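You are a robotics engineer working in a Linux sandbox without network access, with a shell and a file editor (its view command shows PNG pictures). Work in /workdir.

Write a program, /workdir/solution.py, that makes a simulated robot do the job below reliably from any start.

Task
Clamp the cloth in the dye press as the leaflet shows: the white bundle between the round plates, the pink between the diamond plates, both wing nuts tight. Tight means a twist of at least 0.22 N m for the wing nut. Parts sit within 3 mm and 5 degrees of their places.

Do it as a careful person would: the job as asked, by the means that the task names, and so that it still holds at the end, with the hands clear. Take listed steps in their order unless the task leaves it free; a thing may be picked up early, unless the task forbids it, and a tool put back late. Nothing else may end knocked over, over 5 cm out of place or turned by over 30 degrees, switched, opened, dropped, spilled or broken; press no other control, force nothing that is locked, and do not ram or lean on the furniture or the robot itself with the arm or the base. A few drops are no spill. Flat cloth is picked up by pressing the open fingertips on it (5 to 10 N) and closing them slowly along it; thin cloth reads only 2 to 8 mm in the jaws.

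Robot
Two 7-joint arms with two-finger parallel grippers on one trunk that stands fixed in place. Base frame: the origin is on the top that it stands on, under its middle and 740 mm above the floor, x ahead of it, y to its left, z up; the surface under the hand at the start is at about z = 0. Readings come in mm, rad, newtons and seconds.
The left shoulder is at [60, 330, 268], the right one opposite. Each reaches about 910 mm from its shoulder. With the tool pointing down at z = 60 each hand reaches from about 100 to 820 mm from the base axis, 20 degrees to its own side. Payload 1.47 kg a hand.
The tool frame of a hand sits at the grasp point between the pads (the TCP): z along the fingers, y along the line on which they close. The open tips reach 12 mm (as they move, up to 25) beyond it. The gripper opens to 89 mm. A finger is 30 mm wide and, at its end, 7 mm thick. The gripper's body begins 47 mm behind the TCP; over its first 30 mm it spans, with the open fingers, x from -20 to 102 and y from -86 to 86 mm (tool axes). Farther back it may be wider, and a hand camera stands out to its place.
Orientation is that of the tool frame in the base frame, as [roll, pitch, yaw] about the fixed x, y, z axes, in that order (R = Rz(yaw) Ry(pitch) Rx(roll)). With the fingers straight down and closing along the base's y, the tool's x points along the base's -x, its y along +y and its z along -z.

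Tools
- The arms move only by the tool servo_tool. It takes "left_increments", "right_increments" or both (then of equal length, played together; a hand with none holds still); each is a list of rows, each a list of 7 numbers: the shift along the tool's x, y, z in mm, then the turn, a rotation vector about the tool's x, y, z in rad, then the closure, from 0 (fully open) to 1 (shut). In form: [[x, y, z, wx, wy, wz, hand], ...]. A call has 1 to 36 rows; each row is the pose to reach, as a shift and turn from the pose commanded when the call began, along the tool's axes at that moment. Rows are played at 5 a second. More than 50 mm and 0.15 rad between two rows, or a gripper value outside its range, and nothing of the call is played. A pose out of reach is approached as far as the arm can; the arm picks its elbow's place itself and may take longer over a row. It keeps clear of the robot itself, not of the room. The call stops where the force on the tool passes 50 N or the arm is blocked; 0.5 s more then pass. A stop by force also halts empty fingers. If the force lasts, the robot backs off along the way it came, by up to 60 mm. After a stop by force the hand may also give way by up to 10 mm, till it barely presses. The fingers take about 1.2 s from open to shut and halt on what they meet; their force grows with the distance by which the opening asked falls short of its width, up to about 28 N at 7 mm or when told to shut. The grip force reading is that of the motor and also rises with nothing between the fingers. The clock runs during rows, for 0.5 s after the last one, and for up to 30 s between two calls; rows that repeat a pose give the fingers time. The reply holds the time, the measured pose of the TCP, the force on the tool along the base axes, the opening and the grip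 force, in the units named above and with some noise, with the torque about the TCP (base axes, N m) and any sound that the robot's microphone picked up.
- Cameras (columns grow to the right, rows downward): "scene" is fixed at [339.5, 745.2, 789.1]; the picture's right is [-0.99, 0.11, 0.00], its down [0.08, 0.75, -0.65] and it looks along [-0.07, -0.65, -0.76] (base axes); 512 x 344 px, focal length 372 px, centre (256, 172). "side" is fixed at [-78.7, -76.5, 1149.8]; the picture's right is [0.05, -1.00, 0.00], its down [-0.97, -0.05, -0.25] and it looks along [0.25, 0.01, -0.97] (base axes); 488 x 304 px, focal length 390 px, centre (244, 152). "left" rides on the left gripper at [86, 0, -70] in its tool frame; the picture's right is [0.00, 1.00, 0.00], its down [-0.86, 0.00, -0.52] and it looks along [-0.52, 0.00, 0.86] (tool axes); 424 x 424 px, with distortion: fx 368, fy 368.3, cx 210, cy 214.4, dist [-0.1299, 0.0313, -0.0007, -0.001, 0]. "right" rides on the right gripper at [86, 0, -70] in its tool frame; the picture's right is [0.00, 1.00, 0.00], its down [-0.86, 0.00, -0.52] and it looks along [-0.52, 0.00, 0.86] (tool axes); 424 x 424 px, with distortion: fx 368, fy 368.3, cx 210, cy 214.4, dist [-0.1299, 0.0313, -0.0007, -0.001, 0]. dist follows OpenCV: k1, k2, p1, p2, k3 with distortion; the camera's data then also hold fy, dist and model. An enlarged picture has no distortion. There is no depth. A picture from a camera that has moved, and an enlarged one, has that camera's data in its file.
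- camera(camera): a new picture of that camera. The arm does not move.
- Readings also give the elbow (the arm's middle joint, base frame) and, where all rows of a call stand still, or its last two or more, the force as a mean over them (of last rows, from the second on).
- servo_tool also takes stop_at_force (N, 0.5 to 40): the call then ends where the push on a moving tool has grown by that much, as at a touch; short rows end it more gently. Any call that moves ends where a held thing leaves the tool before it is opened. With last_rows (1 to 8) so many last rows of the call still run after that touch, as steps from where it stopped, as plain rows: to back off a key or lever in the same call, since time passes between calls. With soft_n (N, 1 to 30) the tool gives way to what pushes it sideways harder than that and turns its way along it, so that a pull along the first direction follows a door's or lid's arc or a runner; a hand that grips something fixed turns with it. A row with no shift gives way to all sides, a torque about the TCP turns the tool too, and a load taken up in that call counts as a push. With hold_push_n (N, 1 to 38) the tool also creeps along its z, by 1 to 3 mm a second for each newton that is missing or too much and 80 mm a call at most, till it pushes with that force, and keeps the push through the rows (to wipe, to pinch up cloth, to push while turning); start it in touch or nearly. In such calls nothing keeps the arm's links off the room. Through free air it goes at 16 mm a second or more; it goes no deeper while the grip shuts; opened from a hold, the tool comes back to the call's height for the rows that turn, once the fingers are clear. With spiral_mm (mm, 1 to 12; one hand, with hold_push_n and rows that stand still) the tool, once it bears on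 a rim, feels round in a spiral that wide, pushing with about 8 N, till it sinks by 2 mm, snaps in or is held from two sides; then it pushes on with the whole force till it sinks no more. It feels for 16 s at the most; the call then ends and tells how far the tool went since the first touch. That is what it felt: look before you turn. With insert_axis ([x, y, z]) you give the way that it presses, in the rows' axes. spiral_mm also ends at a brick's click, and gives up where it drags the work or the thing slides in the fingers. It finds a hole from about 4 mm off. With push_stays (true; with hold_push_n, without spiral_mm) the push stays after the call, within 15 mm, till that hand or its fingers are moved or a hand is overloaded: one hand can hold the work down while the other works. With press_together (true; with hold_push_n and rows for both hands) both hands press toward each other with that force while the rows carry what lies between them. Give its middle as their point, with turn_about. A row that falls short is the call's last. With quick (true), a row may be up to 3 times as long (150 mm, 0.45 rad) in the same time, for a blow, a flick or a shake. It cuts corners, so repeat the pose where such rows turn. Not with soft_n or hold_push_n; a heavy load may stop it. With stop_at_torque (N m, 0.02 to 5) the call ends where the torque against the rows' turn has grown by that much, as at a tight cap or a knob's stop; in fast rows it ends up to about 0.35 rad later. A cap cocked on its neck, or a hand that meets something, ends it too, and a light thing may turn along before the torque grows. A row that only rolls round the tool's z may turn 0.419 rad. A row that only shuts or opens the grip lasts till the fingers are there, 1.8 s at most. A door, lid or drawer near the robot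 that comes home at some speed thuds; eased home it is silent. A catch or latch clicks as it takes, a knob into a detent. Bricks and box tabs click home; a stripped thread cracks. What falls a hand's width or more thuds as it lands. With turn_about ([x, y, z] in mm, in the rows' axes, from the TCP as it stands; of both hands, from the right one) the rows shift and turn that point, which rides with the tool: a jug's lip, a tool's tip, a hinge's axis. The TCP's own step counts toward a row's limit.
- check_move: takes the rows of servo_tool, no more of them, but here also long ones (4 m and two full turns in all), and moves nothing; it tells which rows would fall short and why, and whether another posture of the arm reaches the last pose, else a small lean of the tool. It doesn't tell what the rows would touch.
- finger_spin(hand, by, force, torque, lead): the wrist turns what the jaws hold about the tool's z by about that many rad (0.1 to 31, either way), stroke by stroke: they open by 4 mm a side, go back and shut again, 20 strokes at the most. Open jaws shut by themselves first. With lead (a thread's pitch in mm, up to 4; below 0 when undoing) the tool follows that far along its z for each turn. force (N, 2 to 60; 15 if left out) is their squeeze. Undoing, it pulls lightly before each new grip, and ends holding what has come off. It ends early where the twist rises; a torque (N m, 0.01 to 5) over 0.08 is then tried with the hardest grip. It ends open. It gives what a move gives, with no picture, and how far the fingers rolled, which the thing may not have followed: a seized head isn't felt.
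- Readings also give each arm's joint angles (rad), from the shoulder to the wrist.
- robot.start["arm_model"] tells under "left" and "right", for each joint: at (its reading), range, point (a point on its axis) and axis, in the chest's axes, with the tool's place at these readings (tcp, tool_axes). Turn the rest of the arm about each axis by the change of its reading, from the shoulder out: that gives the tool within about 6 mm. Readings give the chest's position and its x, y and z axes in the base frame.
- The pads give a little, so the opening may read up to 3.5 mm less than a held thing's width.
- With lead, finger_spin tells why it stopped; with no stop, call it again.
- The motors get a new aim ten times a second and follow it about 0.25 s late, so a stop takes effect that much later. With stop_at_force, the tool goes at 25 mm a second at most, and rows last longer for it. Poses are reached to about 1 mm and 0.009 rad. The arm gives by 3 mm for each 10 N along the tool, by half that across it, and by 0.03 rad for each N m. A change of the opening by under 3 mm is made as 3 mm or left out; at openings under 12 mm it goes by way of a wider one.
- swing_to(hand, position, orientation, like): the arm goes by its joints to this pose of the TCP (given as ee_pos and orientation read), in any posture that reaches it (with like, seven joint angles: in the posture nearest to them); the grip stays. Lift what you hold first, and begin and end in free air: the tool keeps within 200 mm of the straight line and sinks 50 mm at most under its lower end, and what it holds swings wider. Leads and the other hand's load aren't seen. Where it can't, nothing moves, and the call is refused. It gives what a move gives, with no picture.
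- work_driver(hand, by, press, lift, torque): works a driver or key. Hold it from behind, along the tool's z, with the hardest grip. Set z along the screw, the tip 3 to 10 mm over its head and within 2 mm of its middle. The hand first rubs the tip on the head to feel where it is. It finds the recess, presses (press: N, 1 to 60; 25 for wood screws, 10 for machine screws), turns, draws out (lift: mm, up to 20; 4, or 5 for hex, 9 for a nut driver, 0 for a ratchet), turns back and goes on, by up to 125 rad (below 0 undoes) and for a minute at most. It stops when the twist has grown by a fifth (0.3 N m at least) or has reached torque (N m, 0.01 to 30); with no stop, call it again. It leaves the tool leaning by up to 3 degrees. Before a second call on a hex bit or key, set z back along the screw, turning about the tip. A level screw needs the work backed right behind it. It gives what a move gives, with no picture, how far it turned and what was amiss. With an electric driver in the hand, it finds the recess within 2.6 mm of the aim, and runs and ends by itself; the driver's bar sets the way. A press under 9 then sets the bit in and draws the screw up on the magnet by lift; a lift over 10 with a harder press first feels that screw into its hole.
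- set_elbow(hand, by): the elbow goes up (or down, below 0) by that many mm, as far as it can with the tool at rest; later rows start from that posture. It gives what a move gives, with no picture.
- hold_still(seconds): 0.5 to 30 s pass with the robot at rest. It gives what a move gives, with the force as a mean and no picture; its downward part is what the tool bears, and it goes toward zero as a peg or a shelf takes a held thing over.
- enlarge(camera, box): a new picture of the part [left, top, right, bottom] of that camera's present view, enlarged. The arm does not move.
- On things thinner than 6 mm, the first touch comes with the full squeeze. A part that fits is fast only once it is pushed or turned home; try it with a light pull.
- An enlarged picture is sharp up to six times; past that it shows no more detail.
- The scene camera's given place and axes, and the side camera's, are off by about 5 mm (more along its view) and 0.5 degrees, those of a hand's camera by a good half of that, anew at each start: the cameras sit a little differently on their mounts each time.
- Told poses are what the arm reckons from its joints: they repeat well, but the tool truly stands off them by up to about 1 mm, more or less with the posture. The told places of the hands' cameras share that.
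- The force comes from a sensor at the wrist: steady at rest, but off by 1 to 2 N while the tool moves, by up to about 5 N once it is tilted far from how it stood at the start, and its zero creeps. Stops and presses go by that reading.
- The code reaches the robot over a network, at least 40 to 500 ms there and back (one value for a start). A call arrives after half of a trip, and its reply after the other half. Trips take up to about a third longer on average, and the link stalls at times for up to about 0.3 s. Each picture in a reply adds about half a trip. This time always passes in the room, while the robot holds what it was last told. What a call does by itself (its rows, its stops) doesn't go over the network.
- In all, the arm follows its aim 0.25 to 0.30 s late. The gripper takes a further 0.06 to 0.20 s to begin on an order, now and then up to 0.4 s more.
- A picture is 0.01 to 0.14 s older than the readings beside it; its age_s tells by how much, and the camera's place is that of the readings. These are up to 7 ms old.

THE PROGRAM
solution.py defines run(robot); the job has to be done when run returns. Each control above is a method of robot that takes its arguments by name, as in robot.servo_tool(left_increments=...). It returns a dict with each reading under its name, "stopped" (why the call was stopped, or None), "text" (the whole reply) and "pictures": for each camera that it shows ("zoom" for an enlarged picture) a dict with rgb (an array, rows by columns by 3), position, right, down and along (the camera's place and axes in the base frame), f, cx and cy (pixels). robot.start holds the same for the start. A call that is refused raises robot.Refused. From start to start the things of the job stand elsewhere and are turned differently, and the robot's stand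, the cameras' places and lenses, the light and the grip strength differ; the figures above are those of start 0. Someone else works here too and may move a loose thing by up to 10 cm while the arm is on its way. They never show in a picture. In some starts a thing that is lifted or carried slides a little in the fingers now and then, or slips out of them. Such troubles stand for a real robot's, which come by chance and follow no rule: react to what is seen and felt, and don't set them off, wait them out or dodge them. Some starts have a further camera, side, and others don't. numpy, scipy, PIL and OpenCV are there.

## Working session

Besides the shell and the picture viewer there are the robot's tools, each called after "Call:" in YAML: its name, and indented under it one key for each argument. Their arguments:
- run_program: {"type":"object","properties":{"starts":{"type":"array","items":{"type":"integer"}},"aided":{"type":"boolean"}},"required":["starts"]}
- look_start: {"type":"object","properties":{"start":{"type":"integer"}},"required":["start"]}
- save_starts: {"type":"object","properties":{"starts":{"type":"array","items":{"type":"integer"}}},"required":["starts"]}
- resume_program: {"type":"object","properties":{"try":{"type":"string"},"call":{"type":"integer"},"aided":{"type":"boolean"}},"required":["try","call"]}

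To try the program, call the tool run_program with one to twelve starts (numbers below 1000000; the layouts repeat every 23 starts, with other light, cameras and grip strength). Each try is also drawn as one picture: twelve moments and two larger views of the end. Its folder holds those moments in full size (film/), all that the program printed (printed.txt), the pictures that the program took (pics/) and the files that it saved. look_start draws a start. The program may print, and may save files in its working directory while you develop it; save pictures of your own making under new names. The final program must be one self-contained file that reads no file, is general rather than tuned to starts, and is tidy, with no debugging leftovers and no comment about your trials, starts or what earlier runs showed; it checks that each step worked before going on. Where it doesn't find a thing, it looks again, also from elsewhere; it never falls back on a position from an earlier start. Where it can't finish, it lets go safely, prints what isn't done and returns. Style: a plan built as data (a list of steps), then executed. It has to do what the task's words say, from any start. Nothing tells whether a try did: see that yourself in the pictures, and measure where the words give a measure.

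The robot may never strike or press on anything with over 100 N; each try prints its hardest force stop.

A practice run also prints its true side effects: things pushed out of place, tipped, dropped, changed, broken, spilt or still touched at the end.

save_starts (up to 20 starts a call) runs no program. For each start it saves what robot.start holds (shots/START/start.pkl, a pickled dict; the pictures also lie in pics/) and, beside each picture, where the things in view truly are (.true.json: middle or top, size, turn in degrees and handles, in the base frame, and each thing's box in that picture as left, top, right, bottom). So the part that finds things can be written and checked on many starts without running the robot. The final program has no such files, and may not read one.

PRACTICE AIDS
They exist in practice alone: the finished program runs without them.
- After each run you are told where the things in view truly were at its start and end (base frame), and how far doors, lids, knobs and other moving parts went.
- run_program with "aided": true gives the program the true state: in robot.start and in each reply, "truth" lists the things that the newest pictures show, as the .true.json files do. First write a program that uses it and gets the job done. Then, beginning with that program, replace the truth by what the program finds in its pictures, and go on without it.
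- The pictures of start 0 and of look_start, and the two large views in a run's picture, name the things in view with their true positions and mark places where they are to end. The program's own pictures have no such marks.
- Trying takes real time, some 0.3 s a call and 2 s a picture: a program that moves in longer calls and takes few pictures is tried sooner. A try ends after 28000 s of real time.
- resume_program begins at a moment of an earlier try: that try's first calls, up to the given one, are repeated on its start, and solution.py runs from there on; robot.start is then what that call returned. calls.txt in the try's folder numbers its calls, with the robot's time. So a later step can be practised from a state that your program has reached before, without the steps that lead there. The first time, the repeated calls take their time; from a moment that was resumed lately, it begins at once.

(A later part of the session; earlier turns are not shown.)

View /workdir/my/scenes.png

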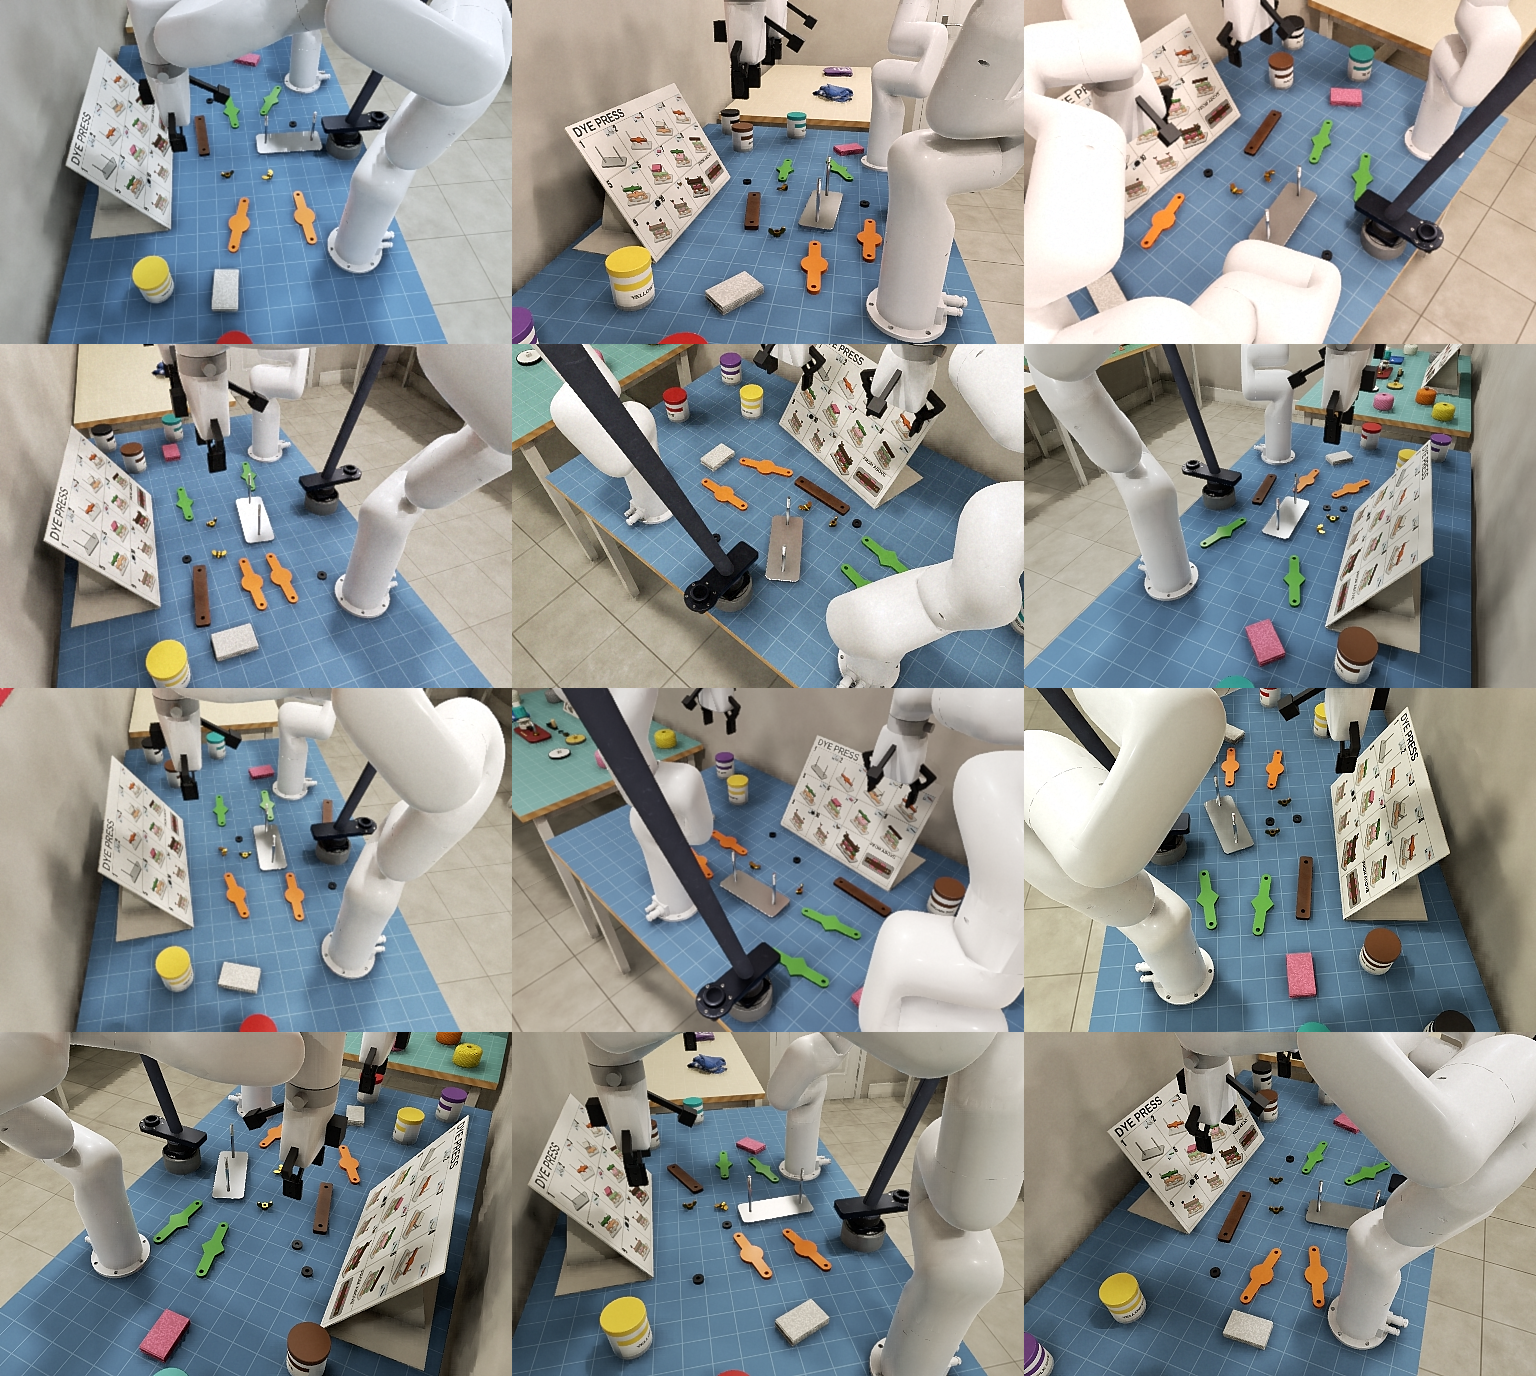

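View /workdir/my/sides.png

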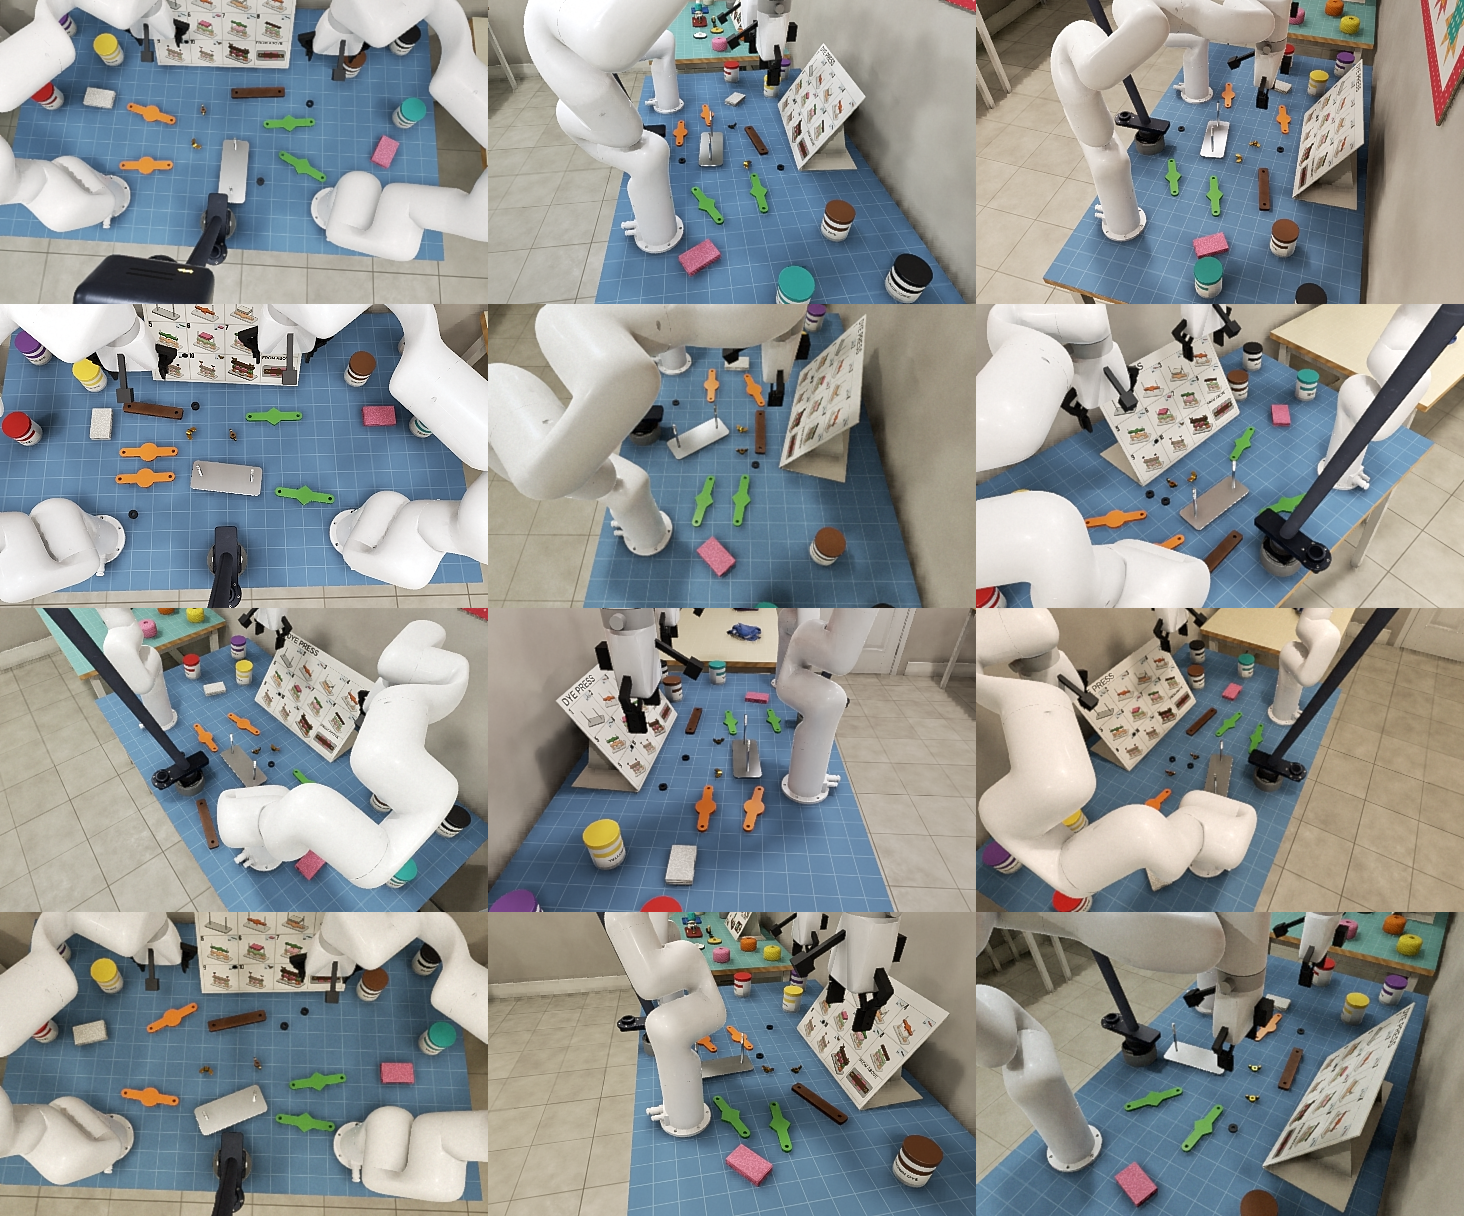

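```bash
cd /workdir && cat > lib0.py <<'E'
import numpy as np, cv2, time, pickle
from scipy.spatial.transform import Rotation as Rot
def Rdown(yaw):
    return Rot.from_euler('z',yaw).as_matrix() @ np.diag([-1.,1.,-1.])
class Arm:
    def __init__(s,robot,side):
        s.r=robot; s.side=side; s.last=robot.start; s.grip=0.0; s.sync()
    def sync(s):
        s.p=np.array(s.last[s.side+'_ee_pos'],float); s.R=Rot.from_euler('xyz',s.last[s.side+'_orientation']).as_matrix()
    def rows(s,p,R,grip,step=40,astep=.14):
        d=s.R.T@(np.array(p)-s.p); w=Rot.from_matrix(s.R.T@R).as_rotvec()
        n=max(1,int(np.ceil(max(np.linalg.norm(d)/step,np.linalg.norm(w)/astep))))
        return [[*map(float,d*k/n),*map(float,w*k/n),grip] for k in range(1,n+1)]
    def go(s,p,R=None,grip=None,step=40,**kw):
        R=s.R if R is None else R
        if grip is not None: s.grip=grip
        t=time.time()
        s.last=s.r.servo_tool(**{s.side+'_increments':s.rows(p,R,s.grip,step)},**kw)
        s.p=np.array(p,float); s.R=R
        print('go',s.side,np.round(p,1),'->',s.last[s.side+'_ee_pos'],s.last['stopped'],list(s.last['pictures']),round(time.time()-t,2))
        if s.last['stopped']: s.sync()
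        return s.last
def save(name,pic):
    cv2.imwrite(name+'.png',pic['rgb'][...,::-1]); pickle.dump(dict(pic),open(name+'.pkl','wb'))
E
cat lib0.py > solution.py; cat >> solution.py <<'E'
def run(robot):
    L=Arm(robot,'left');R=Arm(robot,'right')
    print(robot.start.get('truth'))
    print([m for m in dir(robot) if not m.startswith('_')])
    r=L.go([400,560,400]); print(r['text']); print(r.keys())
    R.go([400,-200,350])
    z=robot.enlarge(camera='scene',box=[260,40,440,210]); print(z['text']); print({k:v for k,v in z['pictures']['zoom'].items() if k!='rgb'},z['pictures']['zoom']['rgb'].shape)
    save('leaf',z['pictures']['zoom'])
    Rt=Rot.from_euler('y',-0.45).as_matrix()@Rdown(0)
    L.go([250,165,390],Rt)
    z=robot.camera(camera='left'); save('leafL',z['pictures']['left']); print(z['text'])
    for i,b in enumerate([[0,40,212,252],[212,40,424,252],[0,180,212,392],[212,180,424,392]]):
        z=robot.enlarge(camera='left',box=b); save('leafL%d'%i,z['pictures']['zoom'])
    print({k:v for k,v in z['pictures']['zoom'].items() if k!='rgb'},z['pictures']['zoom']['rgb'].shape)
E
```

```text
(no output)
```

Call:
run_program:
  starts: [7]
  aided: true

```text
start 7: the program ran to its end; ended at 11 s after 9 calls; force stops 0; side effects: none; picture: runs/003_start7/film.png
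truly, at the start (base frame, mm): dye press base middle [222.0, 207.0, 59.0], turned 94.0 degrees; round plate middle [198.0, 415.0, 5.0], turned -102.0 degrees; white cloth bundle middle [352.0, 595.0, 9.0], turned -89.0 degrees; round plate middle [321.0, 420.0, 5.0], turned -90.0 degrees; diamond plate middle [127.0, -24.0, 5.0], turned -81.0 degrees; pink cloth bundle middle [185.0, -190.0, 9.0], turned 169.0 degrees; diamond plate middle [280.0, -3.0, 5.0], turned -79.0 degrees; clamp bar middle [410.0, -8.0, 6.0], turned 87.0 degrees; thick washer middle [446.0, 348.0, 4.0], turned -84.0 degrees; thick washer middle [406.0, 212.0, 4.0], turned 118.0 degrees; wing nut middle [300.0, 284.0, 8.0], turned 100.0 degrees; wing nut middle [312.0, 123.0, 10.0], turned 13.0 degrees; leaflet middle [588.0, 153.0, 133.0], turned -94.0 degrees; sealed dye tub middle [515.0, 580.0, 42.0], turned -101.0 degrees; sealed dye tub middle [515.0, -180.0, 42.0], turned -74.0 degrees; sealed dye tub middle [355.0, 750.0, 42.0], turned -110.0 degrees
truly, at the end (base frame, mm): dye press base middle [222.0, 207.0, 59.0], turned 94.0 degrees; round plate middle [198.0, 415.0, 5.0], turned -102.0 degrees; white cloth bundle middle [352.0, 595.0, 9.0], turned -89.0 degrees; round plate middle [321.0, 420.0, 5.0], turned -90.0 degrees; diamond plate middle [127.0, -24.0, 5.0], turned -81.0 degrees; pink cloth bundle middle [185.0, -190.0, 9.0], turned 169.0 degrees; diamond plate middle [280.0, -3.0, 5.0], turned -79.0 degrees; clamp bar middle [410.0, -8.0, 6.0], turned 87.0 degrees; thick washer middle [446.0, 348.0, 4.0], turned -84.0 degrees; thick washer middle [406.0, 212.0, 4.0], turned 118.0 degrees; wing nut middle [300.0, 284.0, 8.0], turned 100.0 degrees; wing nut middle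 [312.0, 123.0, 10.0], turned 13.0 degrees; sealed dye tub middle [515.0, -180.0, 42.0], turned -74.0 degrees; sealed dye tub middle [355.0, -350.0, 42.0], turned -83.0 degrees; sealed dye tub middle [605.0, -350.0, 42.0], turned -65.0 degrees
.0]}, {'name': 'leaflet', 'centre': [588.0, 153.0, 133.0], 'size': [420.0, 193.0, 265.0], 'yaw': -94.0, 'tilt': 0, 'foot_top_z': [0.0, 265.0]}, {'name': 'sealed dye tub', 'centre': [515.0, 580.0, 42.0], 'size': [72.0, 72.0, 84.0], 'yaw': -101.0, 'tilt': 0, 'foot_top_z': [0.0, 84.0]}, {'name': 'sealed dye tub', 'centre': [515.0, -180.0, 42.0], 'size': [72.0, 72.0, 84.0], 'yaw': -74.0, 'tilt': 0, 'foot_top_z': [0.0, 84.0]}, {'name': 'sealed dye tub', 'centre': [355.0, 750.0, 42.0], 'size': [72.0, 72.0, 84.0], 'yaw': -110.0, 'tilt': 0, 'foot_top_z': [0.0, 84.0]}]
['Refused', 'start']
go left [400 560 400] -> [399.7, 560.2, 400.1] None [] 0.96
clock: 1.4
left_ee_pos: [399.7, 560.2, 400.1]
left_orientation: [-3.141, 0.0, 3.14]
left_ft_force: [-0.1, 0.0, -0.1]
left_moment: [0.02, -0.02, 0.0]
left_finger_gap: 88.9
left_finger_force: 0.1
left_joint angles: [-0.651, -0.202, 0.047, 1.761, 0.009, 1.581, 2.536]
left_elbow: [56.1, 323.9, 566.2]
right_ee_pos: [463.1, 1.6, 294.5]
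right_orientation: [-3.141, 0.0, 3.14]
right_ft_force: [0.1, -0.2, -0.1]
right_moment: [0.04, 0.01, 0.01]
right_finger_gap: 88.9
right_finger_force: 0.1
right_joint angles: [0.508, 0.148, 0.197, 1.672, -0.03, 1.323, -2.429]
right_elbow: [138.1, -275.1, 550.0]
left joints allow a turn about the tool's z of: [5.76, -0.524]
chest position: [0.1, 0.1, 268.0]
chest axes: [[1.0, 0.0, 0.0], [0.0, 1.0, 0.0], [0.0, 0.0, 1.0]]
dict_keys(['stopped', 'text', 'clock', 'left_ee_pos', 'left_orientation', 'left_ft_force', 'left_moment', 'left_finger_gap', 'left_finger_force', 'left_joint angles', 'left_elbow', 'right_ee_pos', 'right_orientation', 'right_ft_force', 'right_moment', 'right_finger_gap', 'right_finger_force', 'right_joint angles', 'right_elbow', "left joints allow a turn about the tool's z of", 'chest position', 'chest axes', 'truth', 'pictures'])
go right [ 400 -200  350] -> [400.4, -199.5, 350.1] None [] 1.86
2.02 times; it has an f, cx and cy of its own
{'position': array([-276.1, -322.3,  753.5]), 'right': array([ 0.6896, -0.7242,  0.    ]), 'down': array([-0.4782, -0.4553, -0.7511]), 'along': array([ 0.5439,  0.5179, -0.6602]), 'f': 781.9, 'cx': 65.8, 'cy': 267.1, 'age_s': 0.1} (344, 512, 3)
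go left [250 165 390] -> [250.0, 165.1, 389.9] None [] 2.38
taken
{'position': array([141.3, 166.3, 416. ]), 'right': array([ 0.0038,  1.    , -0.0014]), 'down': array([ 0.5505, -0.0009,  0.8348]), 'along': array([ 0.8348, -0.0039, -0.5505]), 'f': 679.5, 'cx': -3.7, 'cy': 67.8, 'age_s': 0.04} (424, 424, 3)
```

```bash
cd /workdir && ls runs/003_start7 runs/003_start7/*/; cat runs/003_start7/calls.txt; python3 -c "
import cv2,numpy as np
d='runs/003_start7/'
a=[cv2.imread(d+'leafL%d.png'%i) for i in range(4)]
g=np.vstack([np.hstack(a[:2]),np.hstack(a[2:])])
g=np.hstack([g,cv2.resize(cv2.imread(d+'leafL.png'),(848,848),interpolation=cv2.INTER_CUBIC)])
cv2.imwrite('my/leaf.png',g[::-1,::-1])"
```

```text
runs/003_start7:
calls.txt
film
film.png
leaf.pkl
leaf.png
leafL.pkl
leafL.png
leafL0.pkl
leafL0.png
leafL1.pkl
leafL1.png
leafL2.pkl
leafL2.png
leafL3.pkl
leafL3.png
pics
printed.txt
solution.py

runs/003_start7/film/:
00_0s.png
01_0s.png
02_0s.png
03_8s.png
04_8s.png
05_8s.png
06_8s.png
07_8s.png
08_8s.png
09_11s.png
10_11s.png
11_11s.png

runs/003_start7/pics/:
000_left.json
000_left.png
000_right.json
000_right.png
000_scene.json
000_scene.png
000_side.json
000_side.png
003_zoom.json
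003_zoom.png
006_left.json
006_left.png
007_zoom.json
007_zoom.png
008_zoom.json
008_zoom.png
009_zoom.json
009_zoom.png
010_zoom.json
010_zoom.png
1 1.4 s servo_tool
2 4.4 s servo_tool
3 4.8 s enlarge
4 8.3 s servo_tool
5 8.7 s camera
6 9.3 s enlarge
7 9.9 s enlarge
8 10.5 s enlarge
9 11.1 s enlarge
```

View /workdir/my/leaf.png

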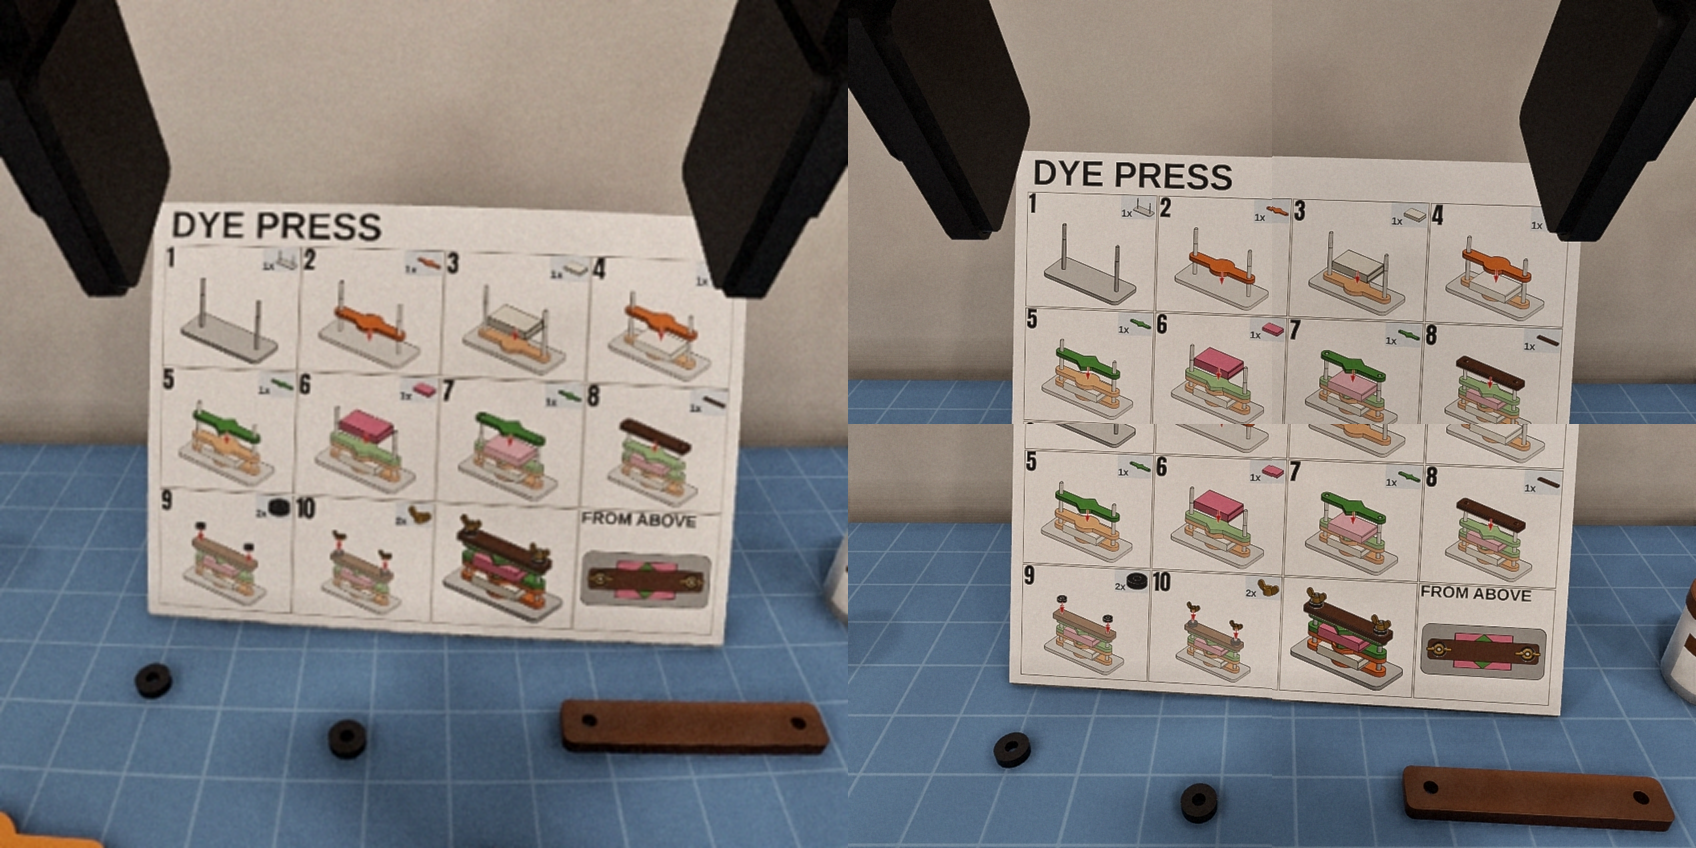

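```bash
cd /workdir && cat >> lib0.py <<'E'
def project(pic,P):
    P=np.atleast_2d(np.array(P,float))-pic['position']
    x=P@pic['right']/(P@pic['along']); y=P@pic['down']/(P@pic['along'])
    if 'dist' in pic:
        k1,k2,p1,p2,k3=pic['dist']; r2=x*x+y*y; f=1+k1*r2+k2*r2*r2+k3*r2**3
        x,y=x*f+2*p1*x*y+p2*(r2+2*x*x), y*f+p1*(r2+2*y*y)+2*p2*x*y
    return np.c_[pic['cx']+pic['f']*x,pic['cy']+pic.get('fy',pic['f'])*y]
def zoom_at(robot,side,pic,P,half):
    u,v=project(pic,P)[0]
    u=min(max(u,half),424-half); v=min(max(v,half),424-half)
    return robot.enlarge(camera=side,box=[int(u-half),int(v-half),int(u+half),int(v+half)])['pictures']['zoom']
E
cat lib0.py > solution.py; cat >> solution.py <<'E'
def run(robot):
    L=Arm(robot,'left');R=Arm(robot,'right')
    R.go([400,-200,350])
    def shot(name,P,half):
        pic=robot.camera(camera='left')['pictures']['left']; save(name,pic)
        for i,(p,h) in enumerate(zip(P,half)): save(name+'_z%d'%i,zoom_at(robot,'left',pic,p,h))
    L.go([250,207,250]); shot('a',[[222,207,50],[300,284,8],[312,123,8]],[130,35,35])
    L.go([250,207,160]); shot('b',[[217,274,110],[227,140,110]],[40,40])
    L.go([355,290,160]); L.go([355,290,80]); shot('c',[[300,284,8]],[70])
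    L.go([355,290,160]); L.go([367,123,160]); L.go([367,123,80]); shot('d',[[312,123,8],[406,212,4]],[70,50])
    L.go([367,123,160]); L.go([312,160,160],Rdown(-1.57));L.go([312,160,70]); shot('e',[[312,123,8]],[70])
    L.go([310,320,70]); shot('f',[[300,284,8]],[70])
    L.go([310,320,200]);L.go([215,380,200]); L.go([215,370,80]); shot('g',[[217,274,90],[217,274,30]],[70,70])
    L.go([215,370,200]);L.go([340,420,200],Rdown(0)); shot('h',[[321,420,9]],[130])
    L.go([370,595,130]); shot('i',[[352,595,9]],[130])
E
```

```text
(no output)
```

Call:
run_program:
  starts: [7]
  aided: true

```text
start 7: the program ran to its end; ended at 52 s after 41 calls; force stops 0; side effects: none; picture: runs/004_start7/film.png
truly, at the start (base frame, mm): dye press base middle [222.0, 207.0, 59.0], turned 94.0 degrees; round plate middle [198.0, 415.0, 5.0], turned -102.0 degrees; white cloth bundle middle [352.0, 595.0, 9.0], turned -89.0 degrees; round plate middle [321.0, 420.0, 5.0], turned -90.0 degrees; diamond plate middle [127.0, -24.0, 5.0], turned -81.0 degrees; pink cloth bundle middle [185.0, -190.0, 9.0], turned 169.0 degrees; diamond plate middle [280.0, -3.0, 5.0], turned -79.0 degrees; clamp bar middle [410.0, -8.0, 6.0], turned 87.0 degrees; thick washer middle [446.0, 348.0, 4.0], turned -84.0 degrees; thick washer middle [406.0, 212.0, 4.0], turned 118.0 degrees; wing nut middle [300.0, 284.0, 8.0], turned 100.0 degrees; wing nut middle [312.0, 123.0, 10.0], turned 13.0 degrees; leaflet middle [588.0, 153.0, 133.0], turned -94.0 degrees; sealed dye tub middle [515.0, 580.0, 42.0], turned -101.0 degrees; sealed dye tub middle [515.0, -180.0, 42.0], turned -74.0 degrees; sealed dye tub middle [355.0, 750.0, 42.0], turned -110.0 degrees
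truly, at the end (base frame, mm): dye press base middle [222.0, 207.0, 59.0], turned 94.0 degrees; round plate middle [198.0, 415.0, 5.0], turned -102.0 degrees; white cloth bundle middle [352.0, 595.0, 9.0], turned -89.0 degrees; round plate middle [321.0, 420.0, 5.0], turned -90.0 degrees; diamond plate middle [127.0, -24.0, 5.0], turned -81.0 degrees; pink cloth bundle middle [185.0, -190.0, 9.0], turned 169.0 degrees; diamond plate middle [280.0, -3.0, 5.0], turned -79.0 degrees; clamp bar middle [410.0, -8.0, 6.0], turned 87.0 degrees; thick washer middle [446.0, 348.0, 4.0], turned -84.0 degrees; thick washer middle [406.0, 212.0, 4.0], turned 118.0 degrees; wing nut middle [300.0, 284.0, 8.0], turned 100.0 degrees; wing nut middle [312.0, 123.0, 10.0], turned 13.0 degrees; sealed dye tub middle [515.0, 580.0, 42.0], turned -101.0 degrees; sealed dye tub middle [355.0, 750.0, 42.0], turned -110.0 degrees; sealed dye tub middle [605.0, 750.0, 42.0], turned -92.0 degrees; sealed dye tub middle [515.0, -180.0, 42.0], turned -74.0 degrees
go right [ 400 -200  350] -> [400.2, -199.4, 350.3] None [] 2.07
go left [250 207 250] -> [249.5, 207.2, 249.7] None [] 2.21
go left [250 207 160] -> [249.5, 207.7, 160.4] None [] 1.43
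go left [355 290 160] -> [355.0, 290.4, 159.9] None [] 1.49
go left [355 290  80] -> [354.4, 290.3, 80.1] None [] 1.12
go left [355 290 160] -> [354.9, 289.8, 160.0] None [] 1.23
go left [367 123 160] -> [366.9, 122.7, 160.0] None [] 1.51
go left [367 123  80] -> [366.4, 123.2, 80.4] None [] 1.08
go left [367 123 160] -> [366.7, 123.1, 160.0] None [] 1.18
go left [312 160 160] -> [312.0, 159.7, 160.6] None [] 2.69
go left [312 160  70] -> [311.3, 160.2, 70.2] None [] 1.49
go left [310 320  70] -> [309.6, 320.4, 70.1] None [] 1.69
go left [310 320 200] -> [309.7, 320.0, 200.1] None [] 1.46
go left [215 380 200] -> [215.3, 380.1, 199.6] None [] 1.18
go left [215 370  80] -> [214.5, 369.2, 80.0] None [] 2.04
go left [215 370 200] -> [214.9, 369.3, 200.1] None [] 1.31
go left [340 420 200] -> [339.7, 420.4, 200.2] None [] 2.62
go left [370 595 130] -> [370.4, 594.3, 130.1] None [] 2.18
```

```bash
cd /workdir && cat > mont.py <<'E'
import sys,cv2,numpy as np
def mont(files,out,cols=4,size=None,label=True):
    ims=[]
    for f in files:
        im=cv2.imread(f) if isinstance(f,str) else f
        if size: im=cv2.resize(im,size,interpolation=cv2.INTER_AREA if size[0]<im.shape[1] else cv2.INTER_CUBIC)
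        im=im.copy()
        if label and isinstance(f,str): cv2.putText(im,f.split('/')[-1][:-4],(3,14),0,.5,(0,255,255),1)
        ims.append(im)
    h=max(i.shape[0] for i in ims); w=max(i.shape[1] for i in ims)
    g=np.zeros((h*(-(-len(ims)//cols)),w*cols,3),np.uint8)
    for k,i in enumerate(ims): g[k//cols*h:k//cols*h+i.shape[0],k%cols*w:k%cols*w+i.shape[1]]=i
    cv2.imwrite(out,g)
if __name__=='__main__':
    s=int(sys.argv[3]); mont(sys.argv[4:],sys.argv[1],int(sys.argv[2]),(s,s) if s else None)
E
cd runs/004_start7; python3 ../../mont.py ../../my/a.png 4 0 a.png a_z0.png b.png b_z0.png c_z0.png d_z0.png d_z1.png e_z0.png f_z0.png g.png g_z0.png g_z1.png h_z0.png i_z0.png a_z1.png a_z2.png
```

```text
(no output)
```

View /workdir/my/a.png

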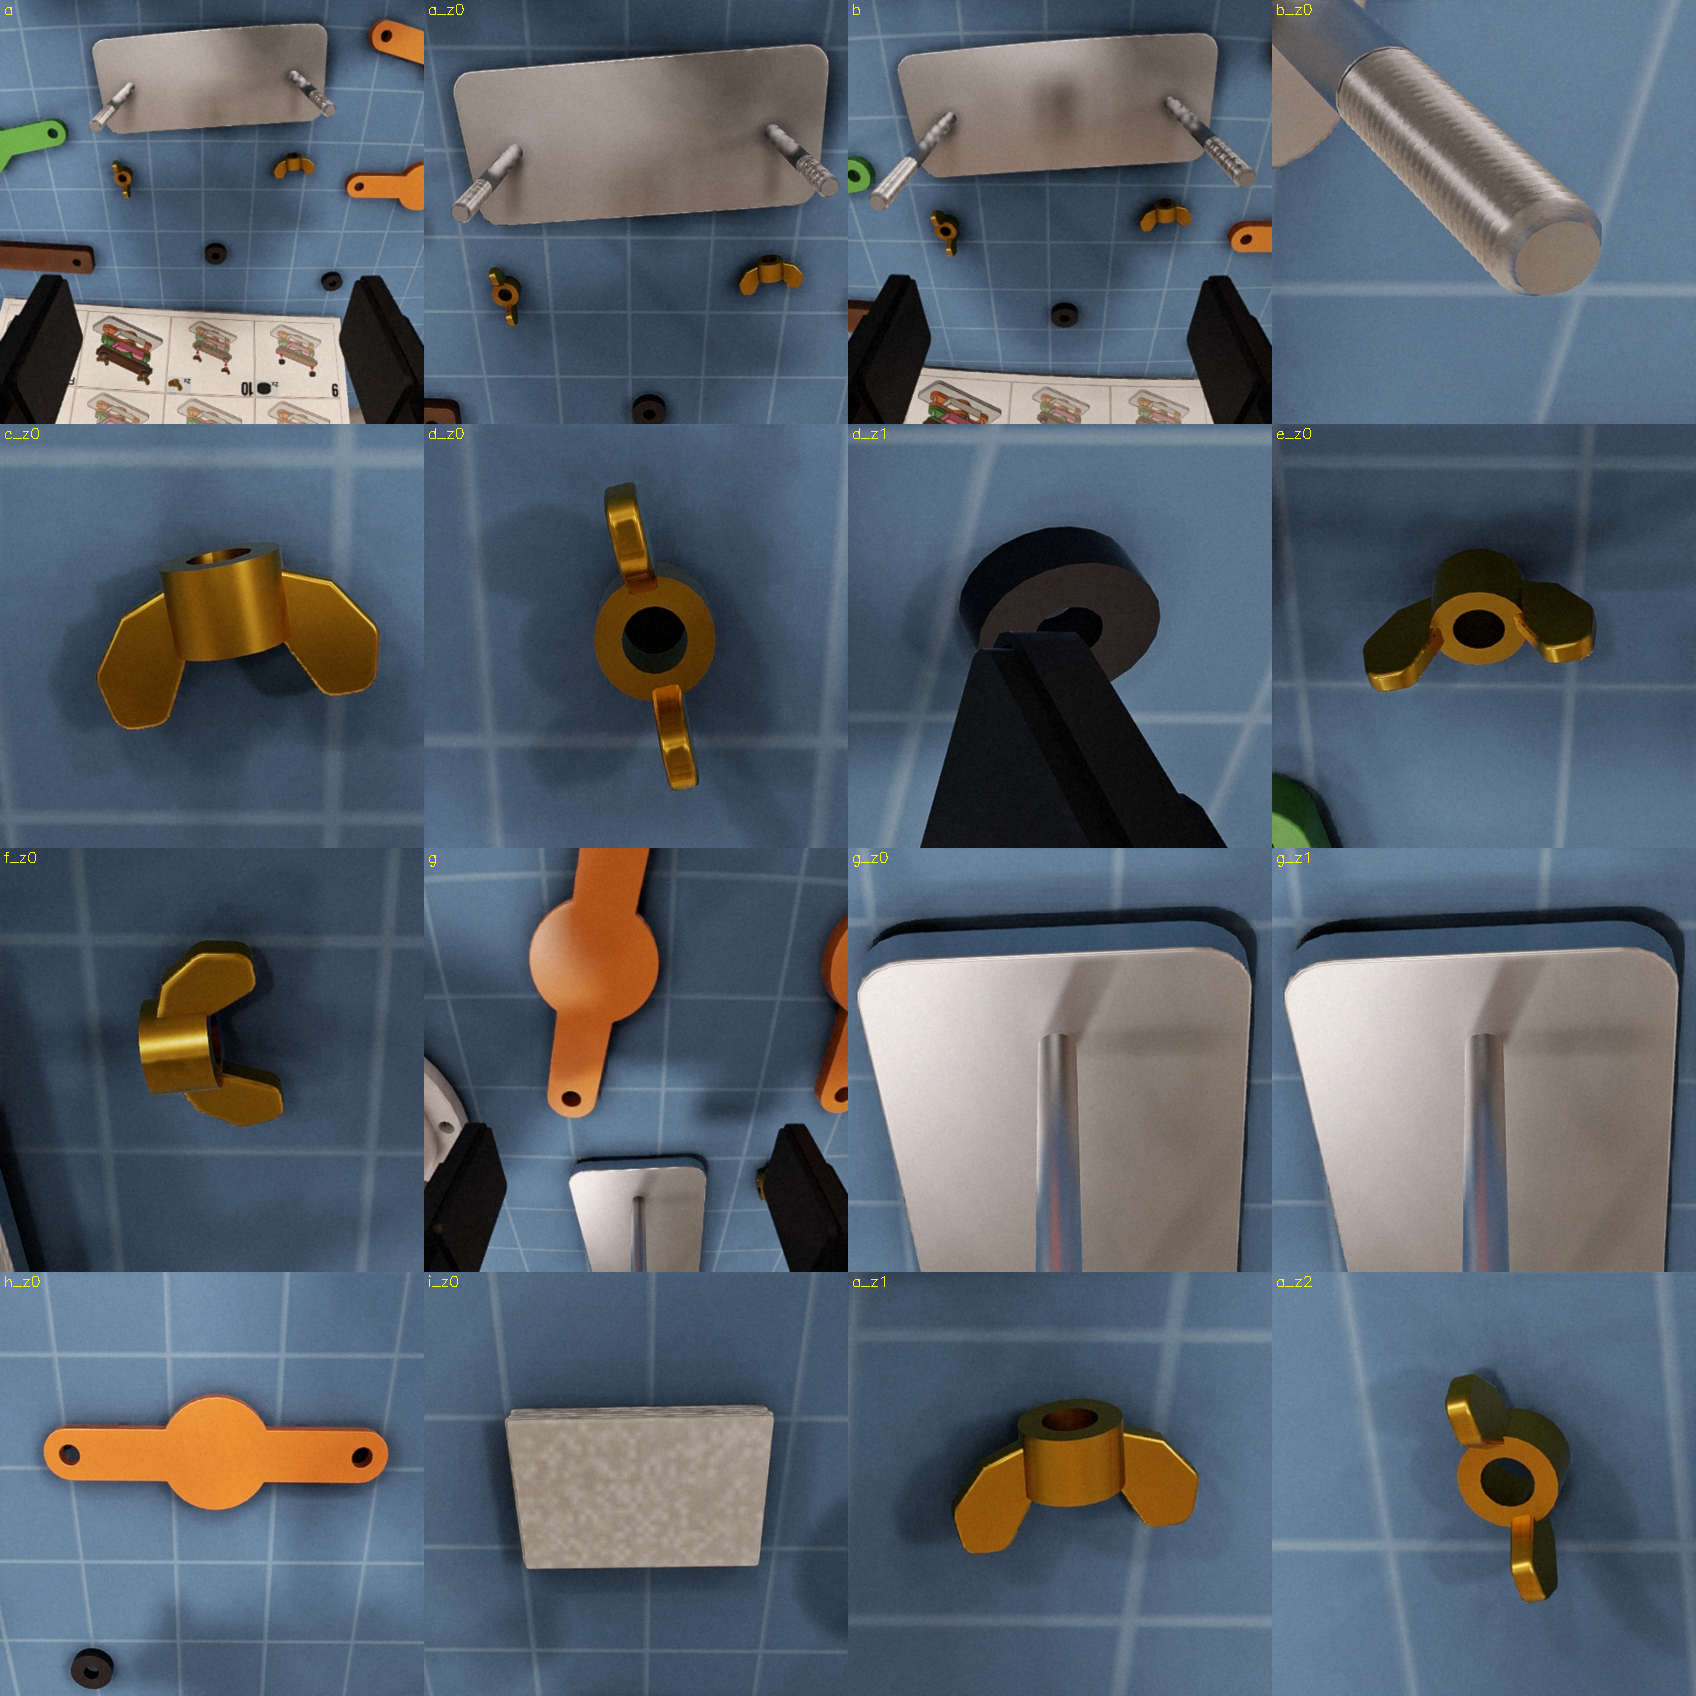

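```bash
cd /workdir && cat lib0.py > solution.py; cat >> solution.py <<'E'
def run(robot):
    L=Arm(robot,'left');R=Arm(robot,'right')
    Ry=lambda a: Rot.from_euler('y',a).as_matrix()
    R.go([300,-150,300]); R.go([300,-130,270],Rdown(1.5708)@Ry(-1.026))
    L.go([330,130,200])
    def shot(n):
        save(n,robot.enlarge(camera='right',box=[62,40,362,340])['pictures']['zoom'])
    shot('g0')
    pic=robot.camera(camera='right')['pictures']['right']; save('g0f',pic)
    save('g0z',zoom_at(robot,'right',pic,[330,90,200],40))
    L.go([300,130,200],Rdown(-1.5708)); shot('g1')
    L.go([300,130,200],grip=0.35); shot('g2')
    L.go([300,130,200],grip=0.8); shot('g3')
    L.go([400,270,200],Rdown(0));L.go([400,280,50],Rdown(0))
    for g in (0,.15,.3,.45,.6,.75,.9,1):
        L.go([400,280,34],grip=g)
        r=L.go([400,280,5],step=1,stop_at_force=3)
        r=robot.hold_still(seconds=0.5)
        print('TOUCH',g,r['left_finger_gap'],r['left_finger_force'],r['left_ee_pos'],r['left_ft_force'])
        L.go([400,280,34])
    for a in (0,-.2,-.4,-.6,-.8,.2,.4):
        Rr=Rdown(0)@Ry(a)
        L.go([400,280,45],Rr,grip=.5)
        L.go([400,280,38],Rr,grip=.5)
        r=L.go([400,280,10],step=1,stop_at_force=3)
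        r=robot.hold_still(seconds=0.5)
        print('TILT',a,r['left_finger_gap'],r['left_ee_pos'],r['left_ft_force'],r['left_moment'])
        L.go([400,280,45])
    r=robot.check_move(left_increments=[[260,50,20,0,0,0,.5]]); print(r)
    r=robot.check_move(left_increments=[[0,0,-200,0,0,0,.5],[350,-280,-200,0,0,0,.5]]); print(r['text'])
    r=robot.check_move(left_increments=[[0,0,-200,0,0,0,.5],[0,0,-200,0,0,-2,.5]]); print(r['text'])
    r=robot.check_move(left_increments=[[0,0,-200,0,0,0,.5]]); print(r['text'])
E
```

```text
(no output)
```

Call:
run_program:
  starts: [7]
  aided: true

```text
start 7: the program ran to its end; ended at 154 s after 85 calls; force stops 0; side effects: none; picture: runs/005_start7/film.png
truly, at the start (base frame, mm): dye press base middle [222.0, 207.0, 59.0], turned 94.0 degrees; round plate middle [198.0, 415.0, 5.0], turned -102.0 degrees; white cloth bundle middle [352.0, 595.0, 9.0], turned -89.0 degrees; round plate middle [321.0, 420.0, 5.0], turned -90.0 degrees; diamond plate middle [127.0, -24.0, 5.0], turned -81.0 degrees; pink cloth bundle middle [185.0, -190.0, 9.0], turned 169.0 degrees; diamond plate middle [280.0, -3.0, 5.0], turned -79.0 degrees; clamp bar middle [410.0, -8.0, 6.0], turned 87.0 degrees; thick washer middle [446.0, 348.0, 4.0], turned -84.0 degrees; thick washer middle [406.0, 212.0, 4.0], turned 118.0 degrees; wing nut middle [300.0, 284.0, 8.0], turned 100.0 degrees; wing nut middle [312.0, 123.0, 10.0], turned 13.0 degrees; leaflet middle [588.0, 153.0, 133.0], turned -94.0 degrees; sealed dye tub middle [515.0, 580.0, 42.0], turned -101.0 degrees; sealed dye tub middle [515.0, -180.0, 42.0], turned -74.0 degrees; sealed dye tub middle [355.0, 750.0, 42.0], turned -110.0 degrees
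truly, at the end (base frame, mm): dye press base middle [222.0, 207.0, 59.0], turned 94.0 degrees; round plate middle [198.0, 415.0, 5.0], turned -102.0 degrees; white cloth bundle middle [352.0, 595.0, 9.0], turned -89.0 degrees; round plate middle [321.0, 420.0, 5.0], turned -90.0 degrees; diamond plate middle [127.0, -24.0, 5.0], turned -81.0 degrees; pink cloth bundle middle [185.0, -190.0, 9.0], turned 169.0 degrees; diamond plate middle [280.0, -3.0, 5.0], turned -79.0 degrees; clamp bar middle [410.0, -8.0, 6.0], turned 87.0 degrees; thick washer middle [446.0, 348.0, 4.0], turned -84.0 degrees; thick washer middle [406.0, 212.0, 4.0], turned 118.0 degrees; wing nut middle [300.0, 284.0, 8.0], turned 100.0 degrees; wing nut middle [312.0, 123.0, 10.0], turned 13.0 degrees; leaflet middle [588.0, 153.0, 133.0], turned -94.0 degrees; sealed dye tub middle [515.0, 580.0, 42.0], turned -101.0 degrees; sealed dye tub middle [515.0, -180.0, 42.0], turned -74.0 degrees; sealed dye tub middle [355.0, -350.0, 42.0], turned -83.0 degrees
ize': [190.0, 80.0, 118.0], 'yaw': 94.0, 'tilt': 0, 'foot_top_z': [0.0, 118.0]}, {'name': 'round plate', 'centre': [198.0, 415.0, 5.0], 'size': [158.0, 52.0, 9.0], 'yaw': -102.0, 'tilt': 0, 'foot_top_z': [0.0, 9.0]}, {'name': 'white cloth bundle', 'centre': [352.0, 595.0, 9.0], 'size': [88.0, 54.0, 18.0], 'yaw': -89.0, 'tilt': 0, 'foot_top_z': [0.0, 18.0]}, {'name': 'round plate', 'centre': [321.0, 420.0, 5.0], 'size': [158.0, 52.0, 9.0], 'yaw': -90.0, 'tilt': 0, 'foot_top_z': [0.0, 9.0]}, {'name': 'diamond plate', 'centre': [127.0, -24.0, 5.0], 'size': [158.0, 54.0, 9.0], 'yaw': -81.0, 'tilt': 0, 'foot_top_z': [0.0, 9.0]}, {'name': 'pink cloth bundle', 'centre': [185.0, -190.0, 9.0], 'size': [88.0, 54.0, 18.0], 'yaw': 169.0, 'tilt': 0, 'foot_top_z':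 [0.0, 18.0]}, {'name': 'diamond plate', 'centre': [280.0, -3.0, 5.0], 'size': [158.0, 54.0, 9.0], 'yaw': -79.0, 'tilt': 0, 'foot_top_z': [0.0, 9.0]}, {'name': 'clamp bar', 'centre': [410.0, -8.0, 6.0], 'size': [170.0, 32.0, 12.0], 'yaw': 87.0, 'tilt': 0, 'foot_top_z': [0.0, 12.0]}, {'name': 'thick washer', 'centre': [446.0, 348.0, 4.0], 'size': [24.0, 24.0, 8.0], 'yaw': -84.0, 'tilt': 0, 'foot_top_z': [0.0, 8.0]}, {'name': 'thick washer', 'centre': [406.0, 212.0, 4.0], 'size': [24.0, 24.0, 8.0], 'yaw': 118.0, 'tilt': 0, 'foot_top_z': [0.0, 8.0]}, {'name': 'wing nut', 'centre': [300.0, 284.0, 8.0], 'size': [39.0, 16.0, 20.0], 'yaw': 100.0, 'tilt': 90, 'foot_top_z': [0.0, 16.0]}, {'name': 'wing nut', 'centre': [312.0, 123.0, 10.0], 'size': [39.0, 16.0, 20.0], 'yaw': 13.0, 'tilt': 0, 'foot_top_z': [0.0, 20.0]}, {'name': 'leaflet', 'centre': [588.0, 153.0, 133.0], 'size': [420.0, 193.0, 265.0], 'yaw': -94.0, 'tilt': 0, 'foot_top_z': [0.0, 265.0]}, {'name': 'sealed dye tub', 'centre': [515.0, 580.0, 42.0], 'size': [72.0, 72.0, 84.0], 'yaw': -101.0, 'tilt': 0, 'foot_top_z': [0.0, 84.0]}, {'name': 'sealed dye tub', 'centre': [515.0, -180.0, 42.0], 'size': [72.0, 72.0, 84.0], 'yaw': -74.0, 'tilt': 0, 'foot_top_z': [0.0, 84.0]}, {'name': 'sealed dye tub', 'centre': [355.0, -350.0, 42.0], 'size': [72.0, 72.0, 84.0], 'yaw': -83.0, 'tilt': 0, 'foot_top_z': [0.0, 84.0]}], 'pictures': {}}
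left hand would fall short: row 2 (row 2: the arm would meet the robot's body; short by 72.0 mm and 0.0 rad; another posture of the arm reaches the last pose)
left hand would fall short: row 2 (row 2: the arm would meet the robot's body; short by 0.0 mm and 1.065 rad; another posture of the arm reaches the last pose)
every row is in reach
```

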